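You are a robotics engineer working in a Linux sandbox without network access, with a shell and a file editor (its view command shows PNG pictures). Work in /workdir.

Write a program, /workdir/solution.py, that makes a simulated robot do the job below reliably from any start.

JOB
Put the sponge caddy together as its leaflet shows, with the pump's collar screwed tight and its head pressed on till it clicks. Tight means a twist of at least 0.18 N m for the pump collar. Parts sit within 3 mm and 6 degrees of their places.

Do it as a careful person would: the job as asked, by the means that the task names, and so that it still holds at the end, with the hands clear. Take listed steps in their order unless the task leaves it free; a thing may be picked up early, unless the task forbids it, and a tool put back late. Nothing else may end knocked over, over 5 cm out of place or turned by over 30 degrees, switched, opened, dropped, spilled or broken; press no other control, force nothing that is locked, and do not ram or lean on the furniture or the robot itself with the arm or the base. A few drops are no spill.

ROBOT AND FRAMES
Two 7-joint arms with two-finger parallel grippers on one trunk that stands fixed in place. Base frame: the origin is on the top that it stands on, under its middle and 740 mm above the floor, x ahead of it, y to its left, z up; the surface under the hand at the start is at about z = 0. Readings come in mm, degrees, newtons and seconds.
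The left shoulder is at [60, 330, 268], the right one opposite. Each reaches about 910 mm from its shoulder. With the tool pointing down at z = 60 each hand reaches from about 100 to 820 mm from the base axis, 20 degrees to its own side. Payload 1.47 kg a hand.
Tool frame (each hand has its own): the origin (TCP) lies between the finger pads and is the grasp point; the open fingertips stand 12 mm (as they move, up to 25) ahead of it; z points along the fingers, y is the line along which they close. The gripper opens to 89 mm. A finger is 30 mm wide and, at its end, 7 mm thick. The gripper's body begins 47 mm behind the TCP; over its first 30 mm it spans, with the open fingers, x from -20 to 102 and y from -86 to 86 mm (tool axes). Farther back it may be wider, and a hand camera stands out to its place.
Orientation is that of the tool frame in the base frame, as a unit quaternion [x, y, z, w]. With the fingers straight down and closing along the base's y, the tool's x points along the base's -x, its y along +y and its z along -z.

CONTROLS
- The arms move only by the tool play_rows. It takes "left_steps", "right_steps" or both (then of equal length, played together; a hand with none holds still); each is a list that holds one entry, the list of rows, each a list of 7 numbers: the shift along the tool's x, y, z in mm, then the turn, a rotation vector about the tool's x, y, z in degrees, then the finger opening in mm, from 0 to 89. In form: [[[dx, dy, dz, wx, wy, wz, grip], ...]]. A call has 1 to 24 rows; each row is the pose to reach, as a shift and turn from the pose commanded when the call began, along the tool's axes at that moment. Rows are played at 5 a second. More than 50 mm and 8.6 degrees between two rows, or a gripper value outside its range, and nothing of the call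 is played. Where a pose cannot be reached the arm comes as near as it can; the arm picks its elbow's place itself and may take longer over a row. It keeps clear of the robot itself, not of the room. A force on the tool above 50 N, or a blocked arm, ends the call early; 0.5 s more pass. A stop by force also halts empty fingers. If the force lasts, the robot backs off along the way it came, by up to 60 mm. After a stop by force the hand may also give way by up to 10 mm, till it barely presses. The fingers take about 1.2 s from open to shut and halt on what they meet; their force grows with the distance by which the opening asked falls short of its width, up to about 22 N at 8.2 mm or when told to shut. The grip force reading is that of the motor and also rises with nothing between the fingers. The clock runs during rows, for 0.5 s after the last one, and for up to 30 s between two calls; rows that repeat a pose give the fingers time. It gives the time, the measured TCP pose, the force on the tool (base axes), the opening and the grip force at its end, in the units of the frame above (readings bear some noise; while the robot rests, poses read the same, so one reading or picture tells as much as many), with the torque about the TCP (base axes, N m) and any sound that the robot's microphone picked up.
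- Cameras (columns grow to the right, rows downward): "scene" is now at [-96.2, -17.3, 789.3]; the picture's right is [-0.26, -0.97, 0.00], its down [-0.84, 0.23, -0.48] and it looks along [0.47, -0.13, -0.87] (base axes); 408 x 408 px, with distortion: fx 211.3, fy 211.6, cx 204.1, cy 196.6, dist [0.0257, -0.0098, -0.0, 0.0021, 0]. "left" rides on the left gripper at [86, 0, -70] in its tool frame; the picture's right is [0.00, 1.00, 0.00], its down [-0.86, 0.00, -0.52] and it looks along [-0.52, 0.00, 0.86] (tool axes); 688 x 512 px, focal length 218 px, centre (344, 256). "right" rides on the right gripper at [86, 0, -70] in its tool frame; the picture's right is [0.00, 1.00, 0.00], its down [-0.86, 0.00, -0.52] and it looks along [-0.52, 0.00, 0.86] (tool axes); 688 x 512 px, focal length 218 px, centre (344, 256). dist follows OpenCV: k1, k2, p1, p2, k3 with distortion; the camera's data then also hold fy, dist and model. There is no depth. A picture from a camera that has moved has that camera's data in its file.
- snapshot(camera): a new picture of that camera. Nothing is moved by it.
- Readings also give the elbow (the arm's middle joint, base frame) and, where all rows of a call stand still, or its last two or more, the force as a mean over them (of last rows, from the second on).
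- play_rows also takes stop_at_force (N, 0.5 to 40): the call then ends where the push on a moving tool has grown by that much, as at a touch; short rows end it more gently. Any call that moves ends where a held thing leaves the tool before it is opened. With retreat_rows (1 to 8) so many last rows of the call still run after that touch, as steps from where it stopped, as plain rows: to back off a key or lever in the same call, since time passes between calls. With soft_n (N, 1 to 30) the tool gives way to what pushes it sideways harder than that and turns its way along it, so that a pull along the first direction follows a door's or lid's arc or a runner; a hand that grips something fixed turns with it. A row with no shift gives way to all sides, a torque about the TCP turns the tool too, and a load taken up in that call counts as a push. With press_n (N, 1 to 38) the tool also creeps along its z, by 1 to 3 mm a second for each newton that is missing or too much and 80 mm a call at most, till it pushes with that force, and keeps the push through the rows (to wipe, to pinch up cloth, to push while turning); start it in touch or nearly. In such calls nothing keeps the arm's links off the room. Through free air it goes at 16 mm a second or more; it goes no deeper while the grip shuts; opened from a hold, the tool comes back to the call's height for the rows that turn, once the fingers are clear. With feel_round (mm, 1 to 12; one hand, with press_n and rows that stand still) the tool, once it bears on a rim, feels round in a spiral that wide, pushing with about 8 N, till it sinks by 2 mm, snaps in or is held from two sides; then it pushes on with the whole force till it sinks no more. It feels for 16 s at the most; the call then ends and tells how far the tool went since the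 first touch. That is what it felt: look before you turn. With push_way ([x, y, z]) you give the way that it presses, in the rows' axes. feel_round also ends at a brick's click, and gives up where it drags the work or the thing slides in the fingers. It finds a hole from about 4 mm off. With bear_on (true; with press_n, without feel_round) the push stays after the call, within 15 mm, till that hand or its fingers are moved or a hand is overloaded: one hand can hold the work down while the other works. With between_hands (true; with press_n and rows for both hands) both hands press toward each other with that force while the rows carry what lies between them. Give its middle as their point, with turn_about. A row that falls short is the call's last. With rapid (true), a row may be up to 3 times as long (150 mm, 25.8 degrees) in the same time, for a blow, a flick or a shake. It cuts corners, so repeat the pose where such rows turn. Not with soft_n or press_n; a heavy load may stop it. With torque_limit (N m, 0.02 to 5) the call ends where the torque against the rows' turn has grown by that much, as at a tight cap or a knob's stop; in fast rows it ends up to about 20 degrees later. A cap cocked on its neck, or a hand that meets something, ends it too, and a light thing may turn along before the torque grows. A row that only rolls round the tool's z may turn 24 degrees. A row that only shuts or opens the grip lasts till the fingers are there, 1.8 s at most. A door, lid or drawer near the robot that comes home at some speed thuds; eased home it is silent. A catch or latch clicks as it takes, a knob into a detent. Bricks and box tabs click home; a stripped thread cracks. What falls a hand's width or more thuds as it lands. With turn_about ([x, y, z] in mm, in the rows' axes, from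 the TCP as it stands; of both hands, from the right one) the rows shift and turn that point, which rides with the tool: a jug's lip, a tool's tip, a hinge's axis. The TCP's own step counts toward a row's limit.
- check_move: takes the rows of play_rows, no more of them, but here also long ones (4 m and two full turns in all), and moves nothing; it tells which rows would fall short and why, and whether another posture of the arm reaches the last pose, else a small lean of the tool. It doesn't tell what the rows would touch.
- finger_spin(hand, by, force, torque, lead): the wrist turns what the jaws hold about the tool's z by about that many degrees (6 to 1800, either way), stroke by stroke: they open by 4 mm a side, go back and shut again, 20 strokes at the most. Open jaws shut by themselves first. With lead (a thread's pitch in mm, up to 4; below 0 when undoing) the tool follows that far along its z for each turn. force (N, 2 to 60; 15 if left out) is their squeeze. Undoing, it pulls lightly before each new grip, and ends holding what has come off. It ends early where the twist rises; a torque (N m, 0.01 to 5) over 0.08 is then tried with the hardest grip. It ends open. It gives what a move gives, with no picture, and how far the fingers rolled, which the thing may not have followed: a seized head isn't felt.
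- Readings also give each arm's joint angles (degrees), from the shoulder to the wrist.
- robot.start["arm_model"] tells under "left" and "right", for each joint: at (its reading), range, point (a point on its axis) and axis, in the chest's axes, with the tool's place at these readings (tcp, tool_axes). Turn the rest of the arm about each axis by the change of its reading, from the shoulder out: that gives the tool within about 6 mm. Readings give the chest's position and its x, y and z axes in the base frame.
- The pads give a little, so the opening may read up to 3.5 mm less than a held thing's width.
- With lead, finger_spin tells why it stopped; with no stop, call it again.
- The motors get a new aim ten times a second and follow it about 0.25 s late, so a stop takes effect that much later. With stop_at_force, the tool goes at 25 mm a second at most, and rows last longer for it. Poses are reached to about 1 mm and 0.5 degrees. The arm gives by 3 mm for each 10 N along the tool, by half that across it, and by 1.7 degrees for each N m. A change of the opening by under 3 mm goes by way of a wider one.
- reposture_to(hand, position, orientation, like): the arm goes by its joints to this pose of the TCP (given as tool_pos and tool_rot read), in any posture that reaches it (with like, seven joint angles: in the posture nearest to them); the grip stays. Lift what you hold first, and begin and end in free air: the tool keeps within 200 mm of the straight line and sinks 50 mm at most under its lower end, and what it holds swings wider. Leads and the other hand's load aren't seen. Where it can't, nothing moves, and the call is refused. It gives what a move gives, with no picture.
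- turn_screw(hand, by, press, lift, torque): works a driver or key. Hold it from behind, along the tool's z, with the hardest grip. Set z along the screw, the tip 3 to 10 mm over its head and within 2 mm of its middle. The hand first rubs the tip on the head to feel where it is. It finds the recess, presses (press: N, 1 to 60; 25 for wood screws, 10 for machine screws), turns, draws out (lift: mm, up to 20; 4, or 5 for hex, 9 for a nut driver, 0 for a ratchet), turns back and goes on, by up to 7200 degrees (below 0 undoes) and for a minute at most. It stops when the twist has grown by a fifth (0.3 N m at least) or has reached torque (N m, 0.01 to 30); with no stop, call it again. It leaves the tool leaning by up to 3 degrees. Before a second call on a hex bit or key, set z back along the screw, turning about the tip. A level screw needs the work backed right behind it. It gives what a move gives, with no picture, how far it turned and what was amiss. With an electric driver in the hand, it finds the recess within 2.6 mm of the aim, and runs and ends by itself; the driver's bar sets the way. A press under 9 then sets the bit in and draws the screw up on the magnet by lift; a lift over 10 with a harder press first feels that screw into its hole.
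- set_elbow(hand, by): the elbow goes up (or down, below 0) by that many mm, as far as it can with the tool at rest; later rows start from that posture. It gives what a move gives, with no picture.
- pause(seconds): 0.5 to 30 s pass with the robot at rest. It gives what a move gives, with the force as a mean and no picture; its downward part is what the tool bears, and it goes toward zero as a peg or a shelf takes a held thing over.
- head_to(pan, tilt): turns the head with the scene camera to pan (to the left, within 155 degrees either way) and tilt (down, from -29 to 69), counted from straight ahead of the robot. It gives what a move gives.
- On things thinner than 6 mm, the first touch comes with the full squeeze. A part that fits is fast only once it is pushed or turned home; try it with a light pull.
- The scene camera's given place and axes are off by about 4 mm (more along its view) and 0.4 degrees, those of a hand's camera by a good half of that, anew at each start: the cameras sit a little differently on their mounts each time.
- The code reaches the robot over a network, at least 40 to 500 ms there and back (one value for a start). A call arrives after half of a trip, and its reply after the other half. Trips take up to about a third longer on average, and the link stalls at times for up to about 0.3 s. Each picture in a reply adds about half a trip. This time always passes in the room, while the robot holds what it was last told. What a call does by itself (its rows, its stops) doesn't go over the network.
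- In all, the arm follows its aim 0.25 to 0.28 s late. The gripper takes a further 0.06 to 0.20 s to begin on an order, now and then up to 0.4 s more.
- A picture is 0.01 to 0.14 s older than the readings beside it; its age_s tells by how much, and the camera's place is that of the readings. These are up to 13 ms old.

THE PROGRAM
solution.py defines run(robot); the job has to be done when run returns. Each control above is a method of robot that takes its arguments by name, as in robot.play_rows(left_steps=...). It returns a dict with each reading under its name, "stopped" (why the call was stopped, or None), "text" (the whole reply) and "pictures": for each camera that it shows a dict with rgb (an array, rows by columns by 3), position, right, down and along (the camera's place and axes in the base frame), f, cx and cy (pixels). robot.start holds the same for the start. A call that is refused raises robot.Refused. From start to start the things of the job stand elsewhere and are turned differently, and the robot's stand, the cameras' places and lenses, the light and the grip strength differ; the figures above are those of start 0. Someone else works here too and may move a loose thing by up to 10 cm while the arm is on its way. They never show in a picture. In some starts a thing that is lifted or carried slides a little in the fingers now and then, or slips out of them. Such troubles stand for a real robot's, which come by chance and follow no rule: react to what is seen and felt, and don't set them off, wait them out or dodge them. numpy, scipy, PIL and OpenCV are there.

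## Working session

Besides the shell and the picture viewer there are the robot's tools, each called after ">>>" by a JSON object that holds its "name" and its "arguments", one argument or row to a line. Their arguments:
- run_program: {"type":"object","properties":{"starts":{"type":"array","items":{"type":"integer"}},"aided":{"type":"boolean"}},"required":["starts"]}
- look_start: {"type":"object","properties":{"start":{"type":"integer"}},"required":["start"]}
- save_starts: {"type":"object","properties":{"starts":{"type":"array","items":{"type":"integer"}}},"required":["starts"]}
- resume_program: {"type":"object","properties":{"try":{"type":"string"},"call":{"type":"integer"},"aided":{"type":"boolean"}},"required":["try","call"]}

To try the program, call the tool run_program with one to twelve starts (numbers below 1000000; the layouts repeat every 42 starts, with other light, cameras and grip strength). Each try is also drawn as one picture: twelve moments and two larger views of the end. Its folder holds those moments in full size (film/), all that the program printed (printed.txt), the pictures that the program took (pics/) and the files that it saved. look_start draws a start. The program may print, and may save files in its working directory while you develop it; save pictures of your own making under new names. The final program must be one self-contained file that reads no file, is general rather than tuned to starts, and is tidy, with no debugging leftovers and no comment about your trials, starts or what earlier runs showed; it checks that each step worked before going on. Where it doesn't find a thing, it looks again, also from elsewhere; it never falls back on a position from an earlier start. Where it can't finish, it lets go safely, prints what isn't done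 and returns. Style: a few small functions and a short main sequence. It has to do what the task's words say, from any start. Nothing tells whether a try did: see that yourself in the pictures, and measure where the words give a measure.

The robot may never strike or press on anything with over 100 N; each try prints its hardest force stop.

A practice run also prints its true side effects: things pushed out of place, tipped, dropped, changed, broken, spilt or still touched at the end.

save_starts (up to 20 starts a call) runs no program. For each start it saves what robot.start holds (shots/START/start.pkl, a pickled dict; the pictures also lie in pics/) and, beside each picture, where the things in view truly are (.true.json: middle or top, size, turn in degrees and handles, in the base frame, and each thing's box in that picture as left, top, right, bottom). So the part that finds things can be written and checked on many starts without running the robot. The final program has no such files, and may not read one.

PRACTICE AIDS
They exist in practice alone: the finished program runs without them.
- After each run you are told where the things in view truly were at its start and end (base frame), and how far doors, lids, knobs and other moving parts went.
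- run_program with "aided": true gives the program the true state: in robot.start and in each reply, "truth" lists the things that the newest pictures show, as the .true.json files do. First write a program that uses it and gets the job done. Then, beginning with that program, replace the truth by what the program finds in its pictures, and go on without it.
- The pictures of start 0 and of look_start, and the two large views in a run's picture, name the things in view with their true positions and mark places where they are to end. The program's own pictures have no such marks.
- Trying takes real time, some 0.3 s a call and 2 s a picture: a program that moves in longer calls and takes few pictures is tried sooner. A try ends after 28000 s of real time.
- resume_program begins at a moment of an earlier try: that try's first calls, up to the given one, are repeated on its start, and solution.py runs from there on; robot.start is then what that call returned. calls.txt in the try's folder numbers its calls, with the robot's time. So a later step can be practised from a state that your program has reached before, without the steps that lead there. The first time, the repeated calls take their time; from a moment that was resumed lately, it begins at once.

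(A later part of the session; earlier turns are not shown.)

```bash
cd /workdir/dev; cat s5_plan.py s6_cell.py
```

```text
# ---------------------------------------------------------------- planning

BACK_OFF = 70  # how far the open hand stands back from a grip to look at it
IN_THE_WAY = 2.5  # the cost of having to set a thing aside
PLAY = 12  # how much wider than a thing the fingers open


@dataclass
class Grip:
    tool: np.ndarray  # in the thing's frame
    width: float
    cost: float
    firm: bool  # whether the thing can be fitted with it, or only set down
    play: float = PLAY

    @property
    def opening(self):
        return min(self.width + self.play, 89)


@dataclass
class Pinch:
    """A place where a shape can be gripped, with the fingertips going past its centre by one of the bites."""
    centre: tuple
    closing: tuple
    width: float
    bites: tuple
    cost: float = 0
    firm: bool = True
    about: tuple = None  # the axis to tilt the hand about, if not the closing line
    lean: float = 0  # the best tilt

    def tips(self, floors, axes):
        """Where the fingertips can go, from the centre, and at what cost. Close to a floor, their corners do the work."""
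        yield from ((bite * axes[:, 2], 0.6 * rank) for rank, bite in enumerate(self.bites))
        for up, height in zip(floors[:, :3], floors @ (*self.centre, 1)):
            side, askew, ahead = up @ axes
            if 1.5 < height < 18 and abs(askew) < 0.1 and ahead < -0.4:
                yield 15 * np.sign(side) * (abs(side) > 0.1) * axes[:, 0] - min(height - 1.2, 11) * up, 0.3

    def grips(self, shape):
        near = shape.skin[norm(shape.skin - self.centre) < 40]
        floors = np.unique(np.vstack([shape.twins(rest)[:, 2] for rest in shape.rests]).round(3), axis=0)
        for tilt, sense in lattice(np.arange(-165, 181, 15), (1,) if shape.period < 360 else (1, -1)):
            turn = spin(self.about or self.closing, tilt)
            across, ahead = sense * turn @ self.closing, turn @ (X if self.closing == Z else -UP)
            axes = np.column_stack([np.cross(across, ahead), across, ahead])
            for tip, cost in self.tips(floors[floors[:, 2] < 0.99], axes):
                tool = pose(self.centre + tip - ahead * fingertip(self.width), rot=axes)
                points = apply(inv(tool @ pose([(0, 0, -back) for back in (0, 20, 40)])), shape.hull).reshape(-1, 3)
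                points = np.vstack([points, apply(inv(tool), near) - UP])
                if not any(box.holds(points).any() for box in sum(hand_boxes(self.width + 1.5), [CAMERA_BOX])):
                    yield Grip(tool, self.width, self.cost + cost + abs(abs(tilt) - self.lean) / 30, self.firm)


def spare(centre, closing, width, *bites, cost=2):
    """A pinch that only serves to set a thing down elsewhere."""
    return Pinch(centre, closing, width, bites, cost, False)


@cache
def hand_points(opening):
    """Points on the fingers and points on the rest of the hand."""
    fingers, rest = hand_boxes(opening)
    return np.vstack([box.skin(5) for box in fingers]), np.vstack([box.skin(18) for box in rest + [CAMERA_BOX]])


def over_table(grip, frames):
    """Whether the hand, with this grip on a thing at each of the frames, comes from above and clears the table."""
    tools, corners = frames @ grip.tool, np.vstack([box.corners() for box in sum(hand_boxes(grip.opening), [])])
    return ((tools[:, 2, 2] < 0.1) & (tools[:, 2, 3] > 12 + 50 * np.abs(tools[:, 2, 1]))
            & (apply(tools, corners)[..., 2].min(1) > 0.4))


def merged(marks):
    return np.bitwise_or.reduce(marks, -1)


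class Terrain:
    """A height map of all that a move can meet. Its checks give the marks of what is in the way, as bits."""

    def __init__(self, scene, without=(), margin=10):
        held = [member for arm in scene.arms if arm.load for member in arm.load.family()]
        tops = scene.heights(scene.known(held + list(without)))
        self.axes, self.margin = scene.mat[:3, :3], margin
        self.maps = {reach: widened(tops, reach).astype(np.int32) for reach in {2, 10, margin, 46 + margin}}
        self.maps[46 + margin] = np.maximum(self.maps[46 + margin], scene.wide_room)

    def marks(self, points, reach, below):
        tops = self.maps[reach].take(cells_of(points))
        return (points[..., 2] - below < tops // 32 / 2) << tops % 32

    def meets(self, points, reach, below):
        return merged(self.marks(points, reach, below))

    def meets_hand(self, tools, opening, near=True):
        fingers, rest = (apply(tools, points) for points in hand_points(round(opening)))
        if near:
            return self.meets(fingers, 2, 0.4) | self.meets(rest, self.margin, 3)
        return self.meets(fingers, 10, 8) | self.meets(rest, 10, 5)

    def meets_arm(self, arm, postures, others):
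        """What the links meet; the other arm, as the balls others, counts as part of the room."""
        balls = arm.chain.balls(postures)
        links, gaps = self.marks(balls, 46 + self.margin, 42 + self.margin), norm(balls[..., None, :] - others)
        crowded = (gaps[..., :len(LINKS), :] < 110).any((-1, -2)) | (gaps[..., :UPPER_ARM] < 132).any((-1, -2))
        return merged(links[..., :UPPER_ARM]) & ~COLUMNS[arm.name] | merged(links[..., UPPER_ARM:len(LINKS)]) | ROOM * crowded


@dataclass
class Way:
    """How one arm gets along a line of tool poses, the first of which is where it does its work."""
    arm: Arm
    tools: np.ndarray
    postures: np.ndarray
    cost: float
    blockers: int
    choice: int


class Planner:
    """Finds postures and routes for the table as it is now; idle tells each arm where the other one will be.

    Things with the marks movable may be in the way, at a cost. The more restless, the more it leaves to chance."""

    def __init__(self, terrain, idle, movable=0, restless=0.0):
        self.terrain, self.idle, self.movable, self.restless = terrain, idle, movable, restless

    def ways(self, arm, lines, blockers, fold=False):
        """The ways along those lines of tool poses that have one, best first; with fold, also with a folded wrist."""
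        wrists = norm(lines[:, 0, :3, 3] - 250 * lines[:, 0, :3, 2] - arm.chain.shoulder)
        choices = np.flatnonzero((blockers & ~self.movable == 0) & (wrists < 730))
        found = []
        for stances, good, reach in ((STANCES[:1], 0, 2000), (STANCES[1:], 1, 2000), (FOLDED, 3.5, 235 * fold)):
            choices = choices[norm((lines[choices, 0, :3, 3] - arm.chain.shoulder)[:, :2]) < reach]
            if len(choices) and min([way.cost for way in found], default=9) > good:
                found += self.solved(arm, lines, np.repeat(choices, len(stances)), np.tile(stances, (len(choices), 1)),
                                     blockers)
        return sorted(found, key=lambda way: way.cost)

    def solved(self, arm, lines, choices, stances, blockers):
        first, there = arm.chain.solve(lines[choices, 0], stances)
        sound = there & np.isfinite(arm.chain.strain(first))
        choices = choices[sound]
        if not sound.any():
            return []
        postures, costs = [first[sound]], CHANCE.exponential(self.restless, len(choices))
        for goals in np.swapaxes(lines[choices, 1:], 0, 1):
            moved, there = arm.chain.approach(postures[-1], goals, 5)
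            postures.append(moved)
            costs[~there] = np.inf
        postures = np.stack(postures, 1)
        costs += arm.chain.strain(postures).max(1)
        for posture in arm.dead_ends:
            costs += 3 * (np.abs(postures - posture).max(-1).min(-1) < 20)
        met = merged(self.terrain.meets_arm(arm, postures, self.idle[arm])) | blockers[choices]
        return [Way(arm, lines[choice], row, cost + IN_THE_WAY * int(marks).bit_count(), int(marks), choice)
                for choice, row, cost, marks in zip(choices, postures, costs, met)
                if cost < np.inf and not marks & ~self.movable]

    def free_ways(self, arm, lines, opening):
        """Ways for an empty hand that keeps well clear of everything."""
        return self.ways(arm, lines, merged(self.terrain.meets_hand(lines, opening, near=False)))

    def grip_ways(self, arm, grip, frames, shifts, blockers=0, fold=False):
        """Ways to hold a thing at one of the frames: the grip, two poses behind it, and the grip shifted."""
        tools, upper = (frames @ grip.tool)[:, None], over_table(grip, frames)
        if not upper.any():
            return []
        backs = tools @ pose([(0, 0, -BACK_OFF / 2), (0, 0, -BACK_OFF)])
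        lines = np.concatenate([tools, backs, shifted(tools, shifts)], 1)
        met = np.full(len(frames), ROOM)
        met[upper] = merged(self.terrain.meets_hand(lines[upper], grip.opening))
        return self.ways(arm, lines, met | blockers, fold)

    def clear(self, arm, start, end, cargo, grace=0):
        """Whether the arm can swing between two postures, with the points cargo riding on the tool.

        An arm that starts closer to something than it should has grace steps to get away from it."""
        postures = np.linspace(start, end, int(np.abs(end - start).max() / 1.2) + 2)
        links = self.terrain.meets_arm(arm, postures, self.idle[arm])
        if links[grace:].any() or (links & ~links[0]).any():
            return False
        points = apply(arm.chain.forward(postures)[2], np.vstack([*hand_points(round(arm.width)), cargo]))
        crowding = np.count_nonzero(self.terrain.marks(points, 10, 8), 1)
        return not crowding[grace:].any() and crowding.max() == crowding[0]

    def raised(self, arm, posture):
        """The posture, then those that it becomes as the tool rises, with the tool's height in each."""
        found, tool = [], arm.chain.forward(posture)[2]
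        for rise in np.arange(0, max(460 - tool[2, 3], 1), 15):
            (posture,), (there,) = arm.chain.approach(posture[None], shifted(tool, rise * UP)[None], 3)
            if rise and (not there or np.isinf(arm.chain.strain(posture))
                         or self.terrain.meets_arm(arm, posture, self.idle[arm]) & ROOM):
                break
            found.append((tool[2, 3] + rise, posture))
        return found

    def vias(self, arm, first, last):
        """Postures to try on a detour: away from the side wall, upright halfway, and then ever farther afield."""
        for posture in (first, last):
            goals = shifted(arm.chain.forward(posture)[2], lattice((0, -50, 50), (60, 120), (0, -60)) @ self.terrain.axes.T)
            yield from arm.chain.approach(np.tile(posture, (len(goals), 1)), goals)[0]
        turn, roll = (first[0] + first[2] + last[0] + last[2]) / 2, (first[6] + last[6]) / 2
        for swing, lean, bend in lattice((0, -40, 40), (0, -25), (60, 100)):
            yield np.array([turn - swing, lean, swing, bend, 0, 180 - bend - lean, roll])
        for spread in np.linspace(8, 40, 500):
            yield first + (last - first) * np.clip(CHANCE.uniform(-0.5, 1.5), 0, 1) + spread * CHANCE.normal(size=7)

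    def route(self, arm, goal, cargo):
        """The postures to swing through, from straight above the arm to straight above the goal, kept low."""
        ups, downs = self.raised(arm, arm.posture), self.raised(arm, goal)
        for height in np.arange(min(ups[0][0], downs[0][0], 470), 480, 15):
            ends = [next((posture for z, posture in side if z >= height - 7), side[-1][1]) for side in (ups, downs)]
            if self.clear(arm, *ends, cargo):
                return ends
        trees = [[[end]] for end in ends]
        for via in (via for via in self.vias(arm, *ends) if np.isfinite(arm.chain.strain(via))):
            for tree in trees:
                paths = [tree[0]] + sorted(tree[1:], key=lambda path: norm(path[-1] - via))[:2]
                path = next((path for path in paths if self.clear(arm, path[-1], via, cargo, 10 * (len(path) == 1))), None)
                tree += [path + [via]] if path else []
            if trees[0][-1][-1] is trees[1][-1][-1]:
                return trees[0][-1] + trees[1][-1][-2::-1]
        raise Failed(f"there is no free route for the {arm.name} arm")


# ---------------------------------------------------------------- moving and looking

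STATIONS = [(-20, 250, 90), (-20, 130, -90), (-20, -60, 90), (-20, -170, -90)]  # x, y and yaw over the mat
MAT_EDGE = lattice(200 + span(15, 1.5), span(110, 2), [0])  # just behind the mat, where the leaflet can stand


def make_things():
    """All things on the table, those that are easiest to tell first."""
    return {thing.name: thing for thing in [
        Thing("flask", FLASK, [Pinch((0, 0, 72), Y, 52, (12,)), spare((0, 0, 25), Y, 52, 9), spare((0, 0, 105), Y, 27, 6)]),
        Thing("pot", POT, [Pinch((0, 0, 38), Y, 52, (9, 4)), spare((0, 0, 24), Y, 52, 12, 4, cost=1),
                           spare((0, 24.4, 40), Y, 9, 5, cost=3)]),
        Thing("rail block", RAIL_BLOCK),
        Thing("rail", RAIL, [Pinch((0, 0, 135), Y, 14, (12, 6, 3), about=X, lean=30),
                             *[Pinch((x, 0, 135), Y, 14, (6, 3), 2, False, X) for x in (-28, 28)]]),
        Thing("pump stand", PUMP_STAND),
        Thing("pump", PUMP, [Pinch((0, 0, 104), Y, 16, (9, 5, 1)), Pinch((0, 0, 109), Y, 16, (9, 6), 0.7),
                             spare((0, 0, 70), Y, 16, 4), spare((0, 0, 127), Y, 8, 4), spare((0, 0, 40), Y, 5, 3)]),
        Thing("base", BASE, [*[Pinch((0, y, 42), Y, 14.5, (15, 9)) for y in (-43.25, 43.25)],
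                             *[Pinch((x, 0, 42), X, 5.8, (6,), 1) for x in (-46.1, 46.1)]]),
        Thing("divider", DIVIDER, [Pinch((0, 0, 40), X, 4, (12, 5)), *[Pinch((0, 0, z), Y, 80, (), 2) for z in (42, 47)],
                                   spare((0, 0, 10), X, 4, 5), *[spare((0, y, 25), Z, 50) for y in (-30, 0, 30)]]),
        Thing("divider block", DIVIDER_BLOCK),
        Thing("tray", TRAY),
        Thing("leaflet", LEAFLET),
        Thing("brush", BRUSH, [Pinch((0, 0, 67), Y, 31, (18, 12, 4)), spare((0, 0, 31), Y, 41, 6)]),
        Thing("pan", PAN, [Pinch((0, -49.5, 10), X, 14, (8, 3, 0.8)), spare((0, -56, 10), X, 14, 3, 0.8),
                           *[spare((x, 54.6, 8), Y, 4, 3, 0) for x in (-17, 17)],
                           *[spare((x, y, 8), X, 3, 3, 0) for x in (-36.6, 36.6) for y in (-10, 34)],
                           *[spare((0, y, 7), X, 76, 4, cost=3) for y in (0, 40)]]),
        Thing("grid", GRID, [Pinch((0, 0, 22), X, 12, (15, 7)), Pinch((0, 0, 22), Y, 24, (15, 7), 1),
                             *[spare((x, 0, 2), Y, 70, 10, 0) for x in (-30, 0, 30)],
                             *[spare((x, y, 2), Z, 4, 5) for x, y in ((-30, 0), (30, 0), (0, -25), (0, 25))]]),
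        Thing("collar", COLLAR, [Pinch((0, 0, 10), Y, 34, (8, 2, -4)), spare((0, 0, 9.5), Z, 19, 8)]),
        Thing("head", HEAD, [Pinch((0, 0, 17), Y, 26.4, (15, 8, 2)), spare((32, 0, 17), Y, 7, 2, cost=3),
                             *[spare((14.3, 4.9 * y, 17), (0.968, -0.252 * y, 0), 53, 2) for y in (-1, 1)],
                             spare((0, 0, 10.5), Z, 21, 8)])]}


HOLDERS = {"rail": ("rail block", 4), "pump": ("pump stand", 10), "divider": ("divider block", 5)}  # and how high


class Cell:
    """The robot at its table."""

    def __init__(self, robot):
        self.arms = self.left, self.right = [Arm(robot, name) for name in ("left", "right")]
        self.things, self.setbacks = make_things(), 0
        self.scene, self.parking, self.errand = None, {}, None

    def other(self, arm):
        return self.right if arm is self.left else self.left

    def get_bearings(self):
        """Finds the work mat, which tells where the walls are."""
        views = [arm.picture() for arm in self.arms]
        for _ in range(3):
            if (mat := find_mat(views)) is not None:
                self.scene = Scene(self.arms, list(self.things.values()), mat)
                self.parking = {arm: self.parking_posture(arm) for arm in self.arms}
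                return
            for arm in self.arms:
                arm.glide(arm.tool @ pose((0, 0, -25), rot=spin(Y, -12)))
                views.append(arm.picture())
        raise Failed("the work mat was not found")

    def parking_posture(self, arm):
        """A posture high up and as far to the arm's own side as the walls allow."""
        yaws = -arm.chain.sense * np.arange(50, -31, -10)
        tools = pose(arm.chain.shoulder + spin(UP, yaws) @ (290, 0, 270), rot=downward(yaws))
        ways = Planner(Terrain(self.scene), {arm: np.full((1, 3), 9e3)}).free_ways(arm, tools[:, None], 89)
        if not ways:
            raise Failed(f"there is no room to park the {arm.name} arm")
        return min(ways, key=lambda way: way.choice + 5 * way.cost).postures[0]

    def terrain(self, without=()):
        """The table's heights; after setbacks, the hand and the arm may go closer to things."""
        return Terrain(self.scene, without, (10, 6, 4, 2)[min(self.setbacks, 3)])

    def planner(self, without=(), movable=()):
        idle = {self.other(arm): arm.chain.balls(self.parking[arm]) for arm in self.arms}
        return Planner(self.terrain(without), idle, bits(movable), 0.3 * self.setbacks)

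    def park(self, arm):
        if not arm.parked:
            self.travel(arm, self.parking[arm], alone=False)
            arm.parked = True

    def travel(self, arm, goal, alone=True):
        """Takes the arm up, across and down to a posture, after parking the other one."""
        other = self.other(arm)
        if alone:
            self.park(other)
        self.errand = arm, goal
        if not arm.load and arm.opening < arm.width - 3:
            arm.grip(arm.width + PLAY)
        cargo = apply(inv(arm.tool) @ arm.load.pose, arm.load.shape.hull) if arm.load else NOWHERE
        route = Planner(self.terrain(), {arm: other.chain.balls(other.posture)}).route(arm, goal, cargo)
        rise = (arm.chain.forward(route[0])[2] - arm.chain.forward(arm.posture)[2])[2, 3]
        if rise > 1:
            arm.move(shifted(arm.tool, rise * UP), step=15 if arm.load else 30, hold=0)
        for posture in route[1:]:
            arm.swing(posture)
        arm.move(arm.chain.forward(goal)[2])

    def note_setback(self, trouble):
        """Unless a thing has gone missing, the posture that an arm last set out for is avoided from now on."""
        print(f"{trouble}; trying again")
        if self.errand and not isinstance(trouble, Missing):
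            self.errand[0].dead_ends.append(self.errand[1])
        self.errand = None

    def views_from(self, place, yaws, arms=None):
        """Two pictures side by side, with the hand above a place and its camera toward one of the yaws."""
        shifts = np.array(sorted(lattice(span(90, 30), span(90, 30), [0, 60]), key=norm))[:, None]
        lines = pose(place + shifts, rot=downward(yaws)).reshape(-1, 1, 4, 4) @ pose([(0, -40, 0), (0, 40, 0)])
        planner = self.planner()
        ways = [way for arm in arms or self.arms if not arm.load for way in planner.free_ways(arm, lines, 89)]
        for way in sorted(ways, key=lambda way: way.cost + norm(shifts[way.choice // len(yaws), 0]) / 60
                          + 0.7 * way.arm.parked)[:20:4]:
            try:
                self.travel(way.arm, way.postures[0])
                way.arm.grip(89)
                first = way.arm.picture()
                way.arm.move(way.tools[1])
                return [first, way.arm.picture()]
            except Failed as trouble:
                self.note_setback(trouble)
        return []

    def views_of(self, point, height):
        return self.views_from(np.append(point[:2], height), np.arange(0, 360, 30))

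    def views_round(self, point):
        return [view for yaw in (0, 120, 240) for view in self.views_from(np.append(point[:2], 220), yaw + span(40, 20))]

    def survey(self, turn=0):
        """Pictures of the whole work area."""
        mat = self.scene.mat
        return [view for x, y, yaw in STATIONS
                for view in self.views_from(apply(mat, (x, y, 305))[0], np.array([yaw_of(mat) + yaw + turn]))]

    def take_stock(self):
        """Finds every thing, and then measures the cameras' errors on them."""
        views = []
        for turn in (0, 180, 90):
            views += self.survey(turn)
            for thing in self.things.values():
                if thing.pose is None:
                    self.discover(thing, views)
            absent = [thing.name for thing in self.things.values() if thing.pinches and thing.pose is None]
            if not absent:
                break
        else:
            raise Failed(f"not found: {', '.join(absent)}")
        for arm in (self.right, self.left):
            reach = (self.things["base"].middle - arm.chain.shoulder) * (1, 1, 0)
            place = arm.chain.shoulder * (1, 1, 0) + unit(reach) * np.clip(norm(reach), 300, 520) + 190 * UP
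            for yaw in np.degrees(np.arctan2(reach[1], reach[0])) + np.array([-120, 0, 120]):
                views += self.views_from(place, yaw + span(20, 20), [arm])
        self.scene.calibrate(views)

    def discover(self, thing, views):
        """Looks for a thing in its holder or standing on the table."""
        for part, (holder, height) in HOLDERS.items():
            part, holder = self.things[part], self.things[holder]
            if thing is part and holder.pose is not None:
                part.pose = shifted(holder.pose, height * UP)
            elif thing is holder and part.pose is not None:
                holder.pose = shifted(part.pose, -height * UP)
            elif thing is part:
                return self.scene.search(part, views, pose(height * UP))
        if thing.shape is LEAFLET:
            frames = self.scene.mat @ pose(MAT_EDGE, -90) @ LEAFLET.rests[1]
            thing.pose = frames[rate(LEAFLET, frames, list(self.scene.looks(thing, views)), 2)[0].argmax()]
        elif thing.pose is None:
            self.scene.search(thing, views, np.eye(4))

    def find(self, thing):
        """Looks for a thing that is not where it was, however it lies: round about there, then everywhere."""
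        views, rests, hints, unsure = [], thing.shape.rests, [], []
        if thing.seat and thing.seat.parent:
            hints = shifted(thing.seat.nearest(thing), np.linspace(0, thing.seat.shifts()[-1], 5))
        if thing.name in HOLDERS:
            holder, height = self.things[HOLDERS[thing.name][0]], HOLDERS[thing.name][1]
            rests, unsure = [pose(height * UP), *rests[1:]], [holder]
        for turn in (None, 0, None, 180):
            views = views[-8:] + (self.views_round(thing.middle) if turn is None else self.survey(turn))
            if self.scene.recover(thing, views, rests, hints, unsure) > (0.48 if len(views) < 8 else SEEN):
                thing.lost = False
                if unsure and thing.upright and thing.pose[2, 3] < height + 2:
                    holder.pose = shifted(thing.pose, -height * UP)
                return
        raise Failed(f"the {thing.name} was not found")

    def look_at_caddy(self, views, part):
        """Measures the base, and the part if it is one that stands in it."""
        base = self.things["base"]
        if not self.scene.track(base, views, (1, 1, 1, 1, 1, 0.5) * FLAT):
            raise Missing(base, "is no longer where it was")
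        if part is not base:
            self.scene.track(part, views, 0.7 * FLAT, near=True)

    def measure(self, thing, views):
        """Tracks a thing that no hand holds; tells whether it is there."""
        if thing.fitted:
            self.look_at_caddy(views, thing)
            return True
        lowest = apply(thing.pose, thing.shape.hull)[:, 2].min()
        spread = 1.5 * FLAT if lowest < 1.5 else RAISED
        return self.scene.track(thing, views, spread, pose(thing.middle * (1, 1, 0) + lowest * UP))
```

```bash
cd /workdir/dev; cat s7_job.py
```

```text
# ---------------------------------------------------------------- handling the parts

IN_HAND = np.array([1, 0.3, 0.8, 0.3, 1.2, 0.4])  # how a thing can shift in the fingers, along and about the tool's axes
SEATED = np.array([0.7, 0.9, 1, 0.8, 0.8, 0.6])  # and in its seat, about its foot
NEARLY = 6  # a thing that stops so near to its seat is let go, and then looked at
ABOVE = 20 * UP  # from where the hand first looks at a seat's entry
SPARE_AREA = Box((-300, 175), (-320, 335), (-1, 1))  # on the mat: where parts may be set aside


@dataclass
class Seat:
    """Where a thing goes: poses in the frame of its parent, or of the table, and the shifts from which it enters."""
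    parent: Thing
    places: np.ndarray
    entries: list
    push: float = 4

    @property
    def clicks(self):
        return self.push > 10

    @property
    def origin(self):
        return self.parent.pose if self.parent else np.eye(4)

    def frames(self, shape):
        return np.vstack([shape.twins(self.origin @ place) for place in self.places])

    def nearest(self, thing):
        frames = [thing.shape.twin(self.origin @ place, thing.pose) for place in self.places]
        return min(frames, key=lambda frame: sum(apart(frame, thing.pose)))

    def shifts(self):
        return np.array(self.entries) @ self.origin[:3, :3].T

    def receive(self, thing):
        """Counts the thing as fitted here. A round one is then taken to face the same way as the base."""
        thing.pose, thing.fitted = self.origin @ self.places[0], True
        self.parent.contents += (thing,)


def on_table(places):
    return Seat(None, places, [8 * UP], 3)


@dataclass
class Transfer:
    grip: Grip
    take: Way
    leave: Way
    seat: Seat

    @property
    def cost(self):
        return self.grip.cost + self.take.cost + self.leave.cost + 0.3 * self.take.arm.parked

    @property
    def awkwardness(self):
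        """The cost, not counting what has to be cleared away from the seat."""
        return self.cost - IN_THE_WAY * self.leave.blockers.bit_count()


def held_grip(arm):
    """The grip on the held thing: as it was planned, unless the thing has shifted in the fingers."""
    tool = inv(arm.load.pose) @ arm.tool
    return arm.hold if max(apart(tool, arm.hold.tool)) < 3.5 else replace(arm.hold, tool=tool)


class Fitter(Cell):
    """Picks parts up and puts them in their seats."""

    def loose(self, but=None):
        """The parts that may be set aside."""
        return [thing for thing in self.scene.known([but])
                if thing.pinches and not thing.fitted and thing.name not in (*HOLDERS, "base")]

    def leave_ways(self, planner, arm, grip, thing, seat):
        """Ways to set the thing in the seat with this grip.

        It costs more to see little of the seat's owner, or to leave a thing turned otherwise than the base."""
        frames, shifts = seat.frames(thing.shape), seat.shifts()[::-1]
        cargo = apply(shifted(frames[:, None], [0 * UP, shifts[0] / 2, *shifts]), thing.shape.hull)
        own = bits(self.things["base"].family() + [seat.parent]) if seat.parent else 0
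        blockers = merged(planner.terrain.meets(cargo, 2, -1)) & ~own
        ways = planner.grip_ways(arm, grip, frames, [*shifts, shifts[-1] + ABOVE], blockers)
        for way in ways:
            if seat.parent:
                seen = arm.camera.takes_in(way.tools[-1], apply(seat.origin, seat.parent.shape.hull))
                way.cost += 20 * max(0, 0.3 - seen)
            elif thing.shape.period == 360 and len(frames) > 1:
                way.cost += abs(yaw_of(inv(self.things["base"].pose) @ way.tools[0] @ inv(grip.tool))) / 120
        return sorted(ways, key=lambda way: way.cost)

    def transfer(self, thing, seat):
        """The best way to take the thing to the seat in one grip, if there is any."""
        planner, best = self.planner(thing.family(), self.loose(thing)), None
        for grip in thing.grips:
            if best and best.cost < grip.cost + 1.2:
                break
            grip = replace(grip, play=PLAY / 2) if self.setbacks > 3 else grip
            for arm in self.arms if grip.firm or not seat.parent else ():
                takes = planner.grip_ways(arm, grip, thing.shape.twins(thing.pose), [40 * UP], fold=True)
                leaves = takes and self.leave_ways(planner, arm, grip, thing, seat)
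                plan = leaves and Transfer(grip, takes[0], leaves[0], seat)
                best = plan if plan and (not best or plan.cost < best.cost) else best
        return best

    def free_spots(self, thing, avoid, without, count):
        """Roomy spots on the table, within reach and away from the points to avoid, once the things without are gone."""
        taken = (self.scene.heights(self.scene.known(without)).ravel() > 0) | ~SPARE_AREA.holds(self.scene.on_mat)
        taken[cells_of(avoid)] = True
        room = CELL * cv2.distanceTransform(np.uint8(~taken).reshape(CELLS), cv2.DIST_L2, 5).ravel()
        room -= norm(thing.shape.size[:2] if thing.shape.period else thing.shape.size[:1]) / 2
        reaches = np.array([norm((FLOOR - arm.chain.shoulder)[:, :2]) for arm in self.arms])
        merit = np.minimum(room, 50) - 0.2 * np.sum(np.abs(reaches - reaches.clip(280, 600)), 0)
        merit -= 0.02 * norm(FLOOR - thing.middle) + 9e3 * (room < 8)
        for _ in range(count):
            yield FLOOR[merit.argmax()]
            merit[norm(FLOOR - FLOOR[merit.argmax()]) < 60] -= 100

    def free_seats(self, thing, avoid):
        """Places away from the points to avoid, for each way in which the thing can stay there."""
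        spots = [*self.free_spots(thing, avoid, [thing], 5), *self.free_spots(thing, avoid, [thing, *self.loose()], 3)]
        if thing.name in HOLDERS:
            holder, height = self.things[HOLDERS[thing.name][0]], HOLDERS[thing.name][1]
            yield Seat(holder, [pose(height * UP)], [(holder.shape.high[2] - height + 4) * UP])
        upright, *fallen = thing.shape.rests
        for rest in [upright] * (thing.name not in HOLDERS) + thing.shape.leanings * (not thing.upright) + fallen:
            yaws = np.arange(0, thing.shape.period or 1 if rest[2, 2] > 0.99 else 360, 30)
            centred = shifted(rest, -apply(rest, thing.shape.middle)[0] * (1, 1, 0))
            yield on_table((pose(np.array(spots)[:, None], yaws) @ centred).reshape(-1, 4, 4))

    def fitting_grips(self, thing, seat, grips):
        """The best few arms and grips to set the thing in its seat with, each after its cost."""
        planner, found = self.planner(thing.family(), self.loose(thing)), []
        for grip, arm in product(grips, self.arms):
            if grip.firm and grip.cost < min([9] + [cost for cost, *_ in found]) + 0.6:
                found += [(grip.cost + way.cost - IN_THE_WAY * way.blockers.bit_count(), arm, grip)
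                          for way in self.leave_ways(planner, arm, grip, thing, seat)[:1]]
        return sorted(found, key=lambda entry: entry[0])[:8]

    def relay(self, thing, goal):
        """A free seat from which the thing is easily taken on to the goal, and the best way to get it there."""
        planner = self.planner(thing.family(), self.loose(thing))
        for seat in self.free_seats(thing, NOWHERE):
            frames, costs = seat.frames(thing.shape), np.full(len(seat.places), np.inf)
            grips = [grip for grip in thing.grips if over_table(grip, thing.shape.twins(frames[0])).any()]
            for cost, arm, grip in self.fitting_grips(thing, goal, grips):
                for way in planner.grip_ways(arm, grip, frames, [40 * UP]):
                    np.minimum.at(costs, way.choice * len(costs) // len(frames), cost + way.cost)
            plans = {}
            for slack in (0.8, 2, 3.5, 6) if np.isfinite(costs.min()) else ():
                if slack + 1.5 < min(plans, default=np.inf):
                    plan = self.transfer(thing, replace(seat, places=np.array(seat.places)[costs < costs.min() + slack]))
                    plans.update({plan.cost + slack: plan} if plan else {})
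            if plans:
                return plans[min(plans)]
        return None

    def advance(self, thing, seat):
        """Takes the thing to its seat, or does one thing that has to come first; tells whether it is there."""
        holder = next((arm for arm in self.arms if arm.load), None)
        if holder and self.setbacks % 3 != 2:
            self.put(holder, holder.load.seat)
        elif holder:
            self.set_down(holder)
        elif plan := self.best_plan(thing, seat):
            self.carry_out(thing, plan)
        else:
            self.set_aside(thing, thing.middle[None])
            raise Failed(f"the {thing.name} could not be taken to its seat from where it lay")
        return thing.fitted

    def best_plan(self, thing, seat):
        """The way straight to the seat, unless the thing is better set down in the open first and gripped anew."""
        plan = self.transfer(thing, seat)
        if plan and (plan.awkwardness < 3.5 or thing.moves > 1 or thing.name in HOLDERS or thing.shape is BASE):
            return plan
        relay = self.relay(thing, seat)
        return relay if relay and (not plan or relay.awkwardness < plan.awkwardness - 1) else plan

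    def set_aside(self, thing, avoid, depth=0):
        print("set aside", thing.name)  # dbg
        for seat in self.free_seats(thing, avoid):
            if plan := self.transfer(thing, seat):
                return self.carry_out(thing, plan, depth)
        raise Failed(f"no hand can get hold of the {thing.name}")

    def carry_out(self, thing, plan, depth=0):
        print("plan", thing.name, "" if plan.seat.parent else "table", plan.take.arm.name, f"grip {plan.grip.cost:.1f} cost {plan.cost:.1f}", *[(round(np.degrees(np.arccos(-w.tools[0][2, 2].clip(-1, 1)))), w.postures[0].round().astype(int).tolist(), w.blockers) for w in (plan.take, plan.leave)])  # dbg
        cargo = apply(plan.leave.tools[[0, 3]] @ inv(plan.grip.tool), thing.shape.hull).reshape(-1, 3)
        if self.make_room([plan.take, plan.leave], cargo, depth) and self.take(thing, plan.take, plan.grip):
            self.put(plan.take.arm, plan.seat)

    def make_room(self, ways, cargo=NOWHERE, depth=0):
        """Tells whether the ways are free; if not, sets one thing aside that is in them."""
        blockers = [thing for thing in self.loose() if any(way.blockers & thing.bit for way in ways)]
        if blockers and depth > 2:
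            raise Failed(f"the {blockers[0].name} is in the way")
        if blockers:
            points = np.vstack([cargo, *[apply(way.tools, np.vstack(hand_points(70))).reshape(-1, 3) for way in ways]])
            self.set_aside(blockers[0], points[points[:, 2] < 130], depth + 1)
        return not blockers

    def reach_for(self, thing, way, opening, alone=True):
        """Looks at the thing from just behind the grip and brings the fingers round it; false if it has moved."""
        arm, expected = way.arm, thing.pose
        arm.grip(min(opening, arm.opening))
        self.travel(arm, way.postures[2], alone)
        arm.grip(opening)
        if not self.measure(thing, [arm.picture()]):
            raise Missing(thing, "is no longer where it was")
        distance, angle = apart(expected, thing.pose)
        if distance > 4 or angle > 5:
            return False
        goal, behind = thing.pose @ inv(expected) @ way.tools[[0, 2]]
        arm.move(behind, goal @ pose((0, 0, -0.5 * BACK_OFF)), hold=0)
        arm.glide(goal, step=5, stop_at_force=5)
        if apart(arm.tool, goal)[0] > (7 if self.setbacks else 3):
            arm.move(behind)
            raise Failed(f"the fingers met something at the {thing.name}")
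        if arm.stopped:
            arm.move(arm.tool @ pose((0, 0, -1.5)))
        return True

    def take(self, thing, way, grip):
        """Grips the thing, which squares it up between the fingers, and draws it out of any seat."""
        arm = way.arm
        if not self.reach_for(thing, way, grip.opening):
            return False
        arm.grip(0)
        print("gripped", thing.name, arm.width, arm.force)  # dbg
        if not max(grip.width - 4, 1) < arm.width < grip.width + 3:
            self.withdraw(arm, grip.opening)
            raise Failed(f"the fingers did not get hold of the {thing.name}")
        thing.pose = thing.shape.twin(thing.pose, arm.tool @ inv(grip.tool))
        askew = inv(arm.tool) @ thing.pose @ grip.tool
        thing.place(arm.tool @ pose(askew[:3, 3] * (1, 0, 1), rot=rotation(rotvec(askew[:3, :3]) * Y)) @ inv(grip.tool))
        arm.load, arm.hold = thing, grip
        if thing.seat and thing.seat.parent:
            self.back_out(arm, thing.seat)
        return True

    @staticmethod
    def back_out(arm, seat):
        """Draws the held thing out of its seat the way it went in."""
        thing, shifts = arm.load, seat.shifts()
        off = (thing.pose - seat.nearest(thing))[:3, 3]
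        along = unit(shifts[-1]) * (off @ unit(shifts[-1]))
        if norm(off - along) < 12:
            arm.move(*shifted(arm.tool, [*shifts[::-1], shifts[0] + ABOVE] - along), step=10)

    @staticmethod
    def withdraw(arm, opening):
        arm.load = None
        arm.grip(opening)
        arm.move(arm.tool @ pose((0, 0, -BACK_OFF)), step=15)

    def line_up(self, arm, seat):
        """Looks at the held thing and its seat; gives the pose of the tool that has the thing in the seat."""
        thing, views = arm.load, [arm.picture()]
        if seat.parent in self.things["base"].family():
            self.look_at_caddy(views, seat.parent)
        elif seat.parent:
            self.measure(seat.parent, views)
        if not self.scene.track(thing, views, IN_HAND, arm.tool):
            print(f"the {thing.name} is hard to see in the fingers")
        return seat.nearest(thing) @ inv(thing.pose) @ arm.tool

    def insert(self, arm, seat, reaches):
        """Brings the held thing from above its entry home; tells whether it got there.

        Each time it is caught, it feels round as far as the next of the reaches (0: it is lifted and aimed anew)."""
        shifts, home = seat.shifts(), self.line_up(arm, seat)
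        for last, shift in zip([shifts[0] + ABOVE, *shifts], shifts):
            if not arm.glide(shifted(home, last), shifted(home, shift), step=5, stop_at_force=5):
                print("stopped before entry", (arm.tool - home)[:3, 3].round(1), arm.force)  # dbg
                return False
            home = self.line_up(arm, seat)
        outward, near = unit(shifts[-1]), NEARLY
        arm.glide(shifted(home, shifts[-1]))
        arm.heard = ""
        for reach in (*reaches, None):
            arm.glide(shifted(home, -outward * (3 + 0.45 * seat.push)), step=4, stop_at_force=seat.push)
            if not seat.clicks and (arm.tool - home)[:3, 3] @ outward > NEARLY:
                home = self.line_up(arm, seat)
            off = (arm.tool - home)[:3, 3]
            print("insert", arm.load.name, off.round(1), arm.force, bool(arm.stopped), arm.heard)  # dbg
            if "snap" in arm.heard if seat.clicks else off @ outward < near:
                return True
            if reach is None or not seat.parent:
                return False
            if reach:
                arm.play(arm.aim[None], press_n=seat.push + 1, feel_round=reach,
                         push_way=(-outward @ arm.aim[:3, :3]).tolist())
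                print("felt", (arm.tool - home)[:3, 3].round(1), arm.force, arm.heard, str(arm.stopped)[:12])  # dbg
                home, near = shifted(arm.tool, -outward * ((arm.tool - home)[:3, 3] @ outward)), 2 * NEARLY
            else:
                aside = off - outward * (off @ outward) + np.cross(outward, CHANCE.normal(0, 0.4, 3))
                home = shifted(home, -0.6 * aside.clip(-1.5, 1.5))
                arm.glide(shifted(arm.tool, 4 * outward), shifted(home, (off @ outward + 4) * outward))

    def put(self, arm, seat):
        """Sets the held thing in the seat, lets go and looks at it."""
        thing, grip = arm.load, held_grip(arm)
        thing.seat = seat
        ways = self.leave_ways(self.planner(), arm, grip, thing, seat)
        if not ways:
            raise Failed(f"the {thing.name} cannot be set there with this grip")
        self.travel(arm, ways[0].postures[-1])
        round_foot = seat.clicks or not thing.shape.period
        for reaches in [(2, 3.5), (3, 4.5), (5, 6.5)] if round_foot else [(0, 0, 0), (0, 0, 2, 3.5), (0, 3, 5)]:
            if self.insert(arm, seat, reaches):
                break
            self.back_out(arm, seat)
        else:
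            raise Failed(f"the {thing.name} does not go in")
        arm.ease()
        self.withdraw(arm, grip.opening)
        thing.place(seat.nearest(thing))
        thing.moves += 1
        if seat.parent in self.things["base"].family():
            if not seat.clicks:
                self.inspect(thing, seat, [arm.picture()])
            if seat.clicks: self.look_at_caddy([arm.picture()], thing)  # dbg
            seat.receive(thing)
        elif not self.measure(thing, [arm.picture()]):
            raise Missing(thing, "did not stay where it was set down")

    def inspect(self, thing, seat, views, proud=2.5):
        """Makes sure that the thing is in its seat and stands no more than so proud; in doubt, more views are taken."""
        for doubt in (False, True):
            views = views + (self.views_of(thing.middle, thing.middle[2] + 140) if doubt else [])
            self.look_at_caddy(views, seat.parent)
            thing.place(seat.nearest(thing))
            seated = thing.pose
            seen = self.scene.track(thing, views, SEATED, seated)
            depth = (thing.pose - seated)[:3, 3] @ unit(seat.shifts()[-1])
            if seen and np.all(np.less((depth, *apart(seated, thing.pose)), (proud, 5, 5.5))):
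                return thing.place(seated)
        raise Failed(f"the {thing.name} does not sit right") if seen else Missing(thing, "is not seen in its seat")

    def set_down(self, arm):
        """Gets rid of what the hand holds, on the first free seat that it reaches."""
        for seat in self.free_seats(arm.load, NOWHERE):
            if self.leave_ways(self.planner(), arm, held_grip(arm), arm.load, seat):
                return self.put(arm, seat)
        raise Failed(f"there is no place to set the {arm.load.name} down")

    def stand_clear(self):
        """Sets down whatever is held, if need be straight below, and parks both arms."""
        for arm in sorted(self.parking, key=lambda arm: (arm.load is None, arm.parked)):
            for action in (self.set_down, self.lower, self.park):
                try:
                    if arm.load or action == self.park:
                        action(arm)
                except Failed as trouble:
                    print(trouble)

    def lower(self, arm):
        arm.glide(shifted(arm.tool, -arm.tool[2, 3] * UP), step=5, stop_at_force=3)
        self.withdraw(arm, held_grip(arm).opening)

    def persist(self, action):
        """Repeats an action until it tells that it is done, looking for what has gone missing in between."""
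        self.setbacks, self.left.dead_ends, self.right.dead_ends = 0, [], []
        for _ in range(30):
            try:
                for thing in self.things.values():
                    if thing.lost:
                        self.find(thing)
                if action():
                    return
            except Failed as trouble:
                self.setbacks += 1
                if self.setbacks > 7:
                    raise
                self.note_setback(trouble)
        raise Failed("the work does not get on")
```

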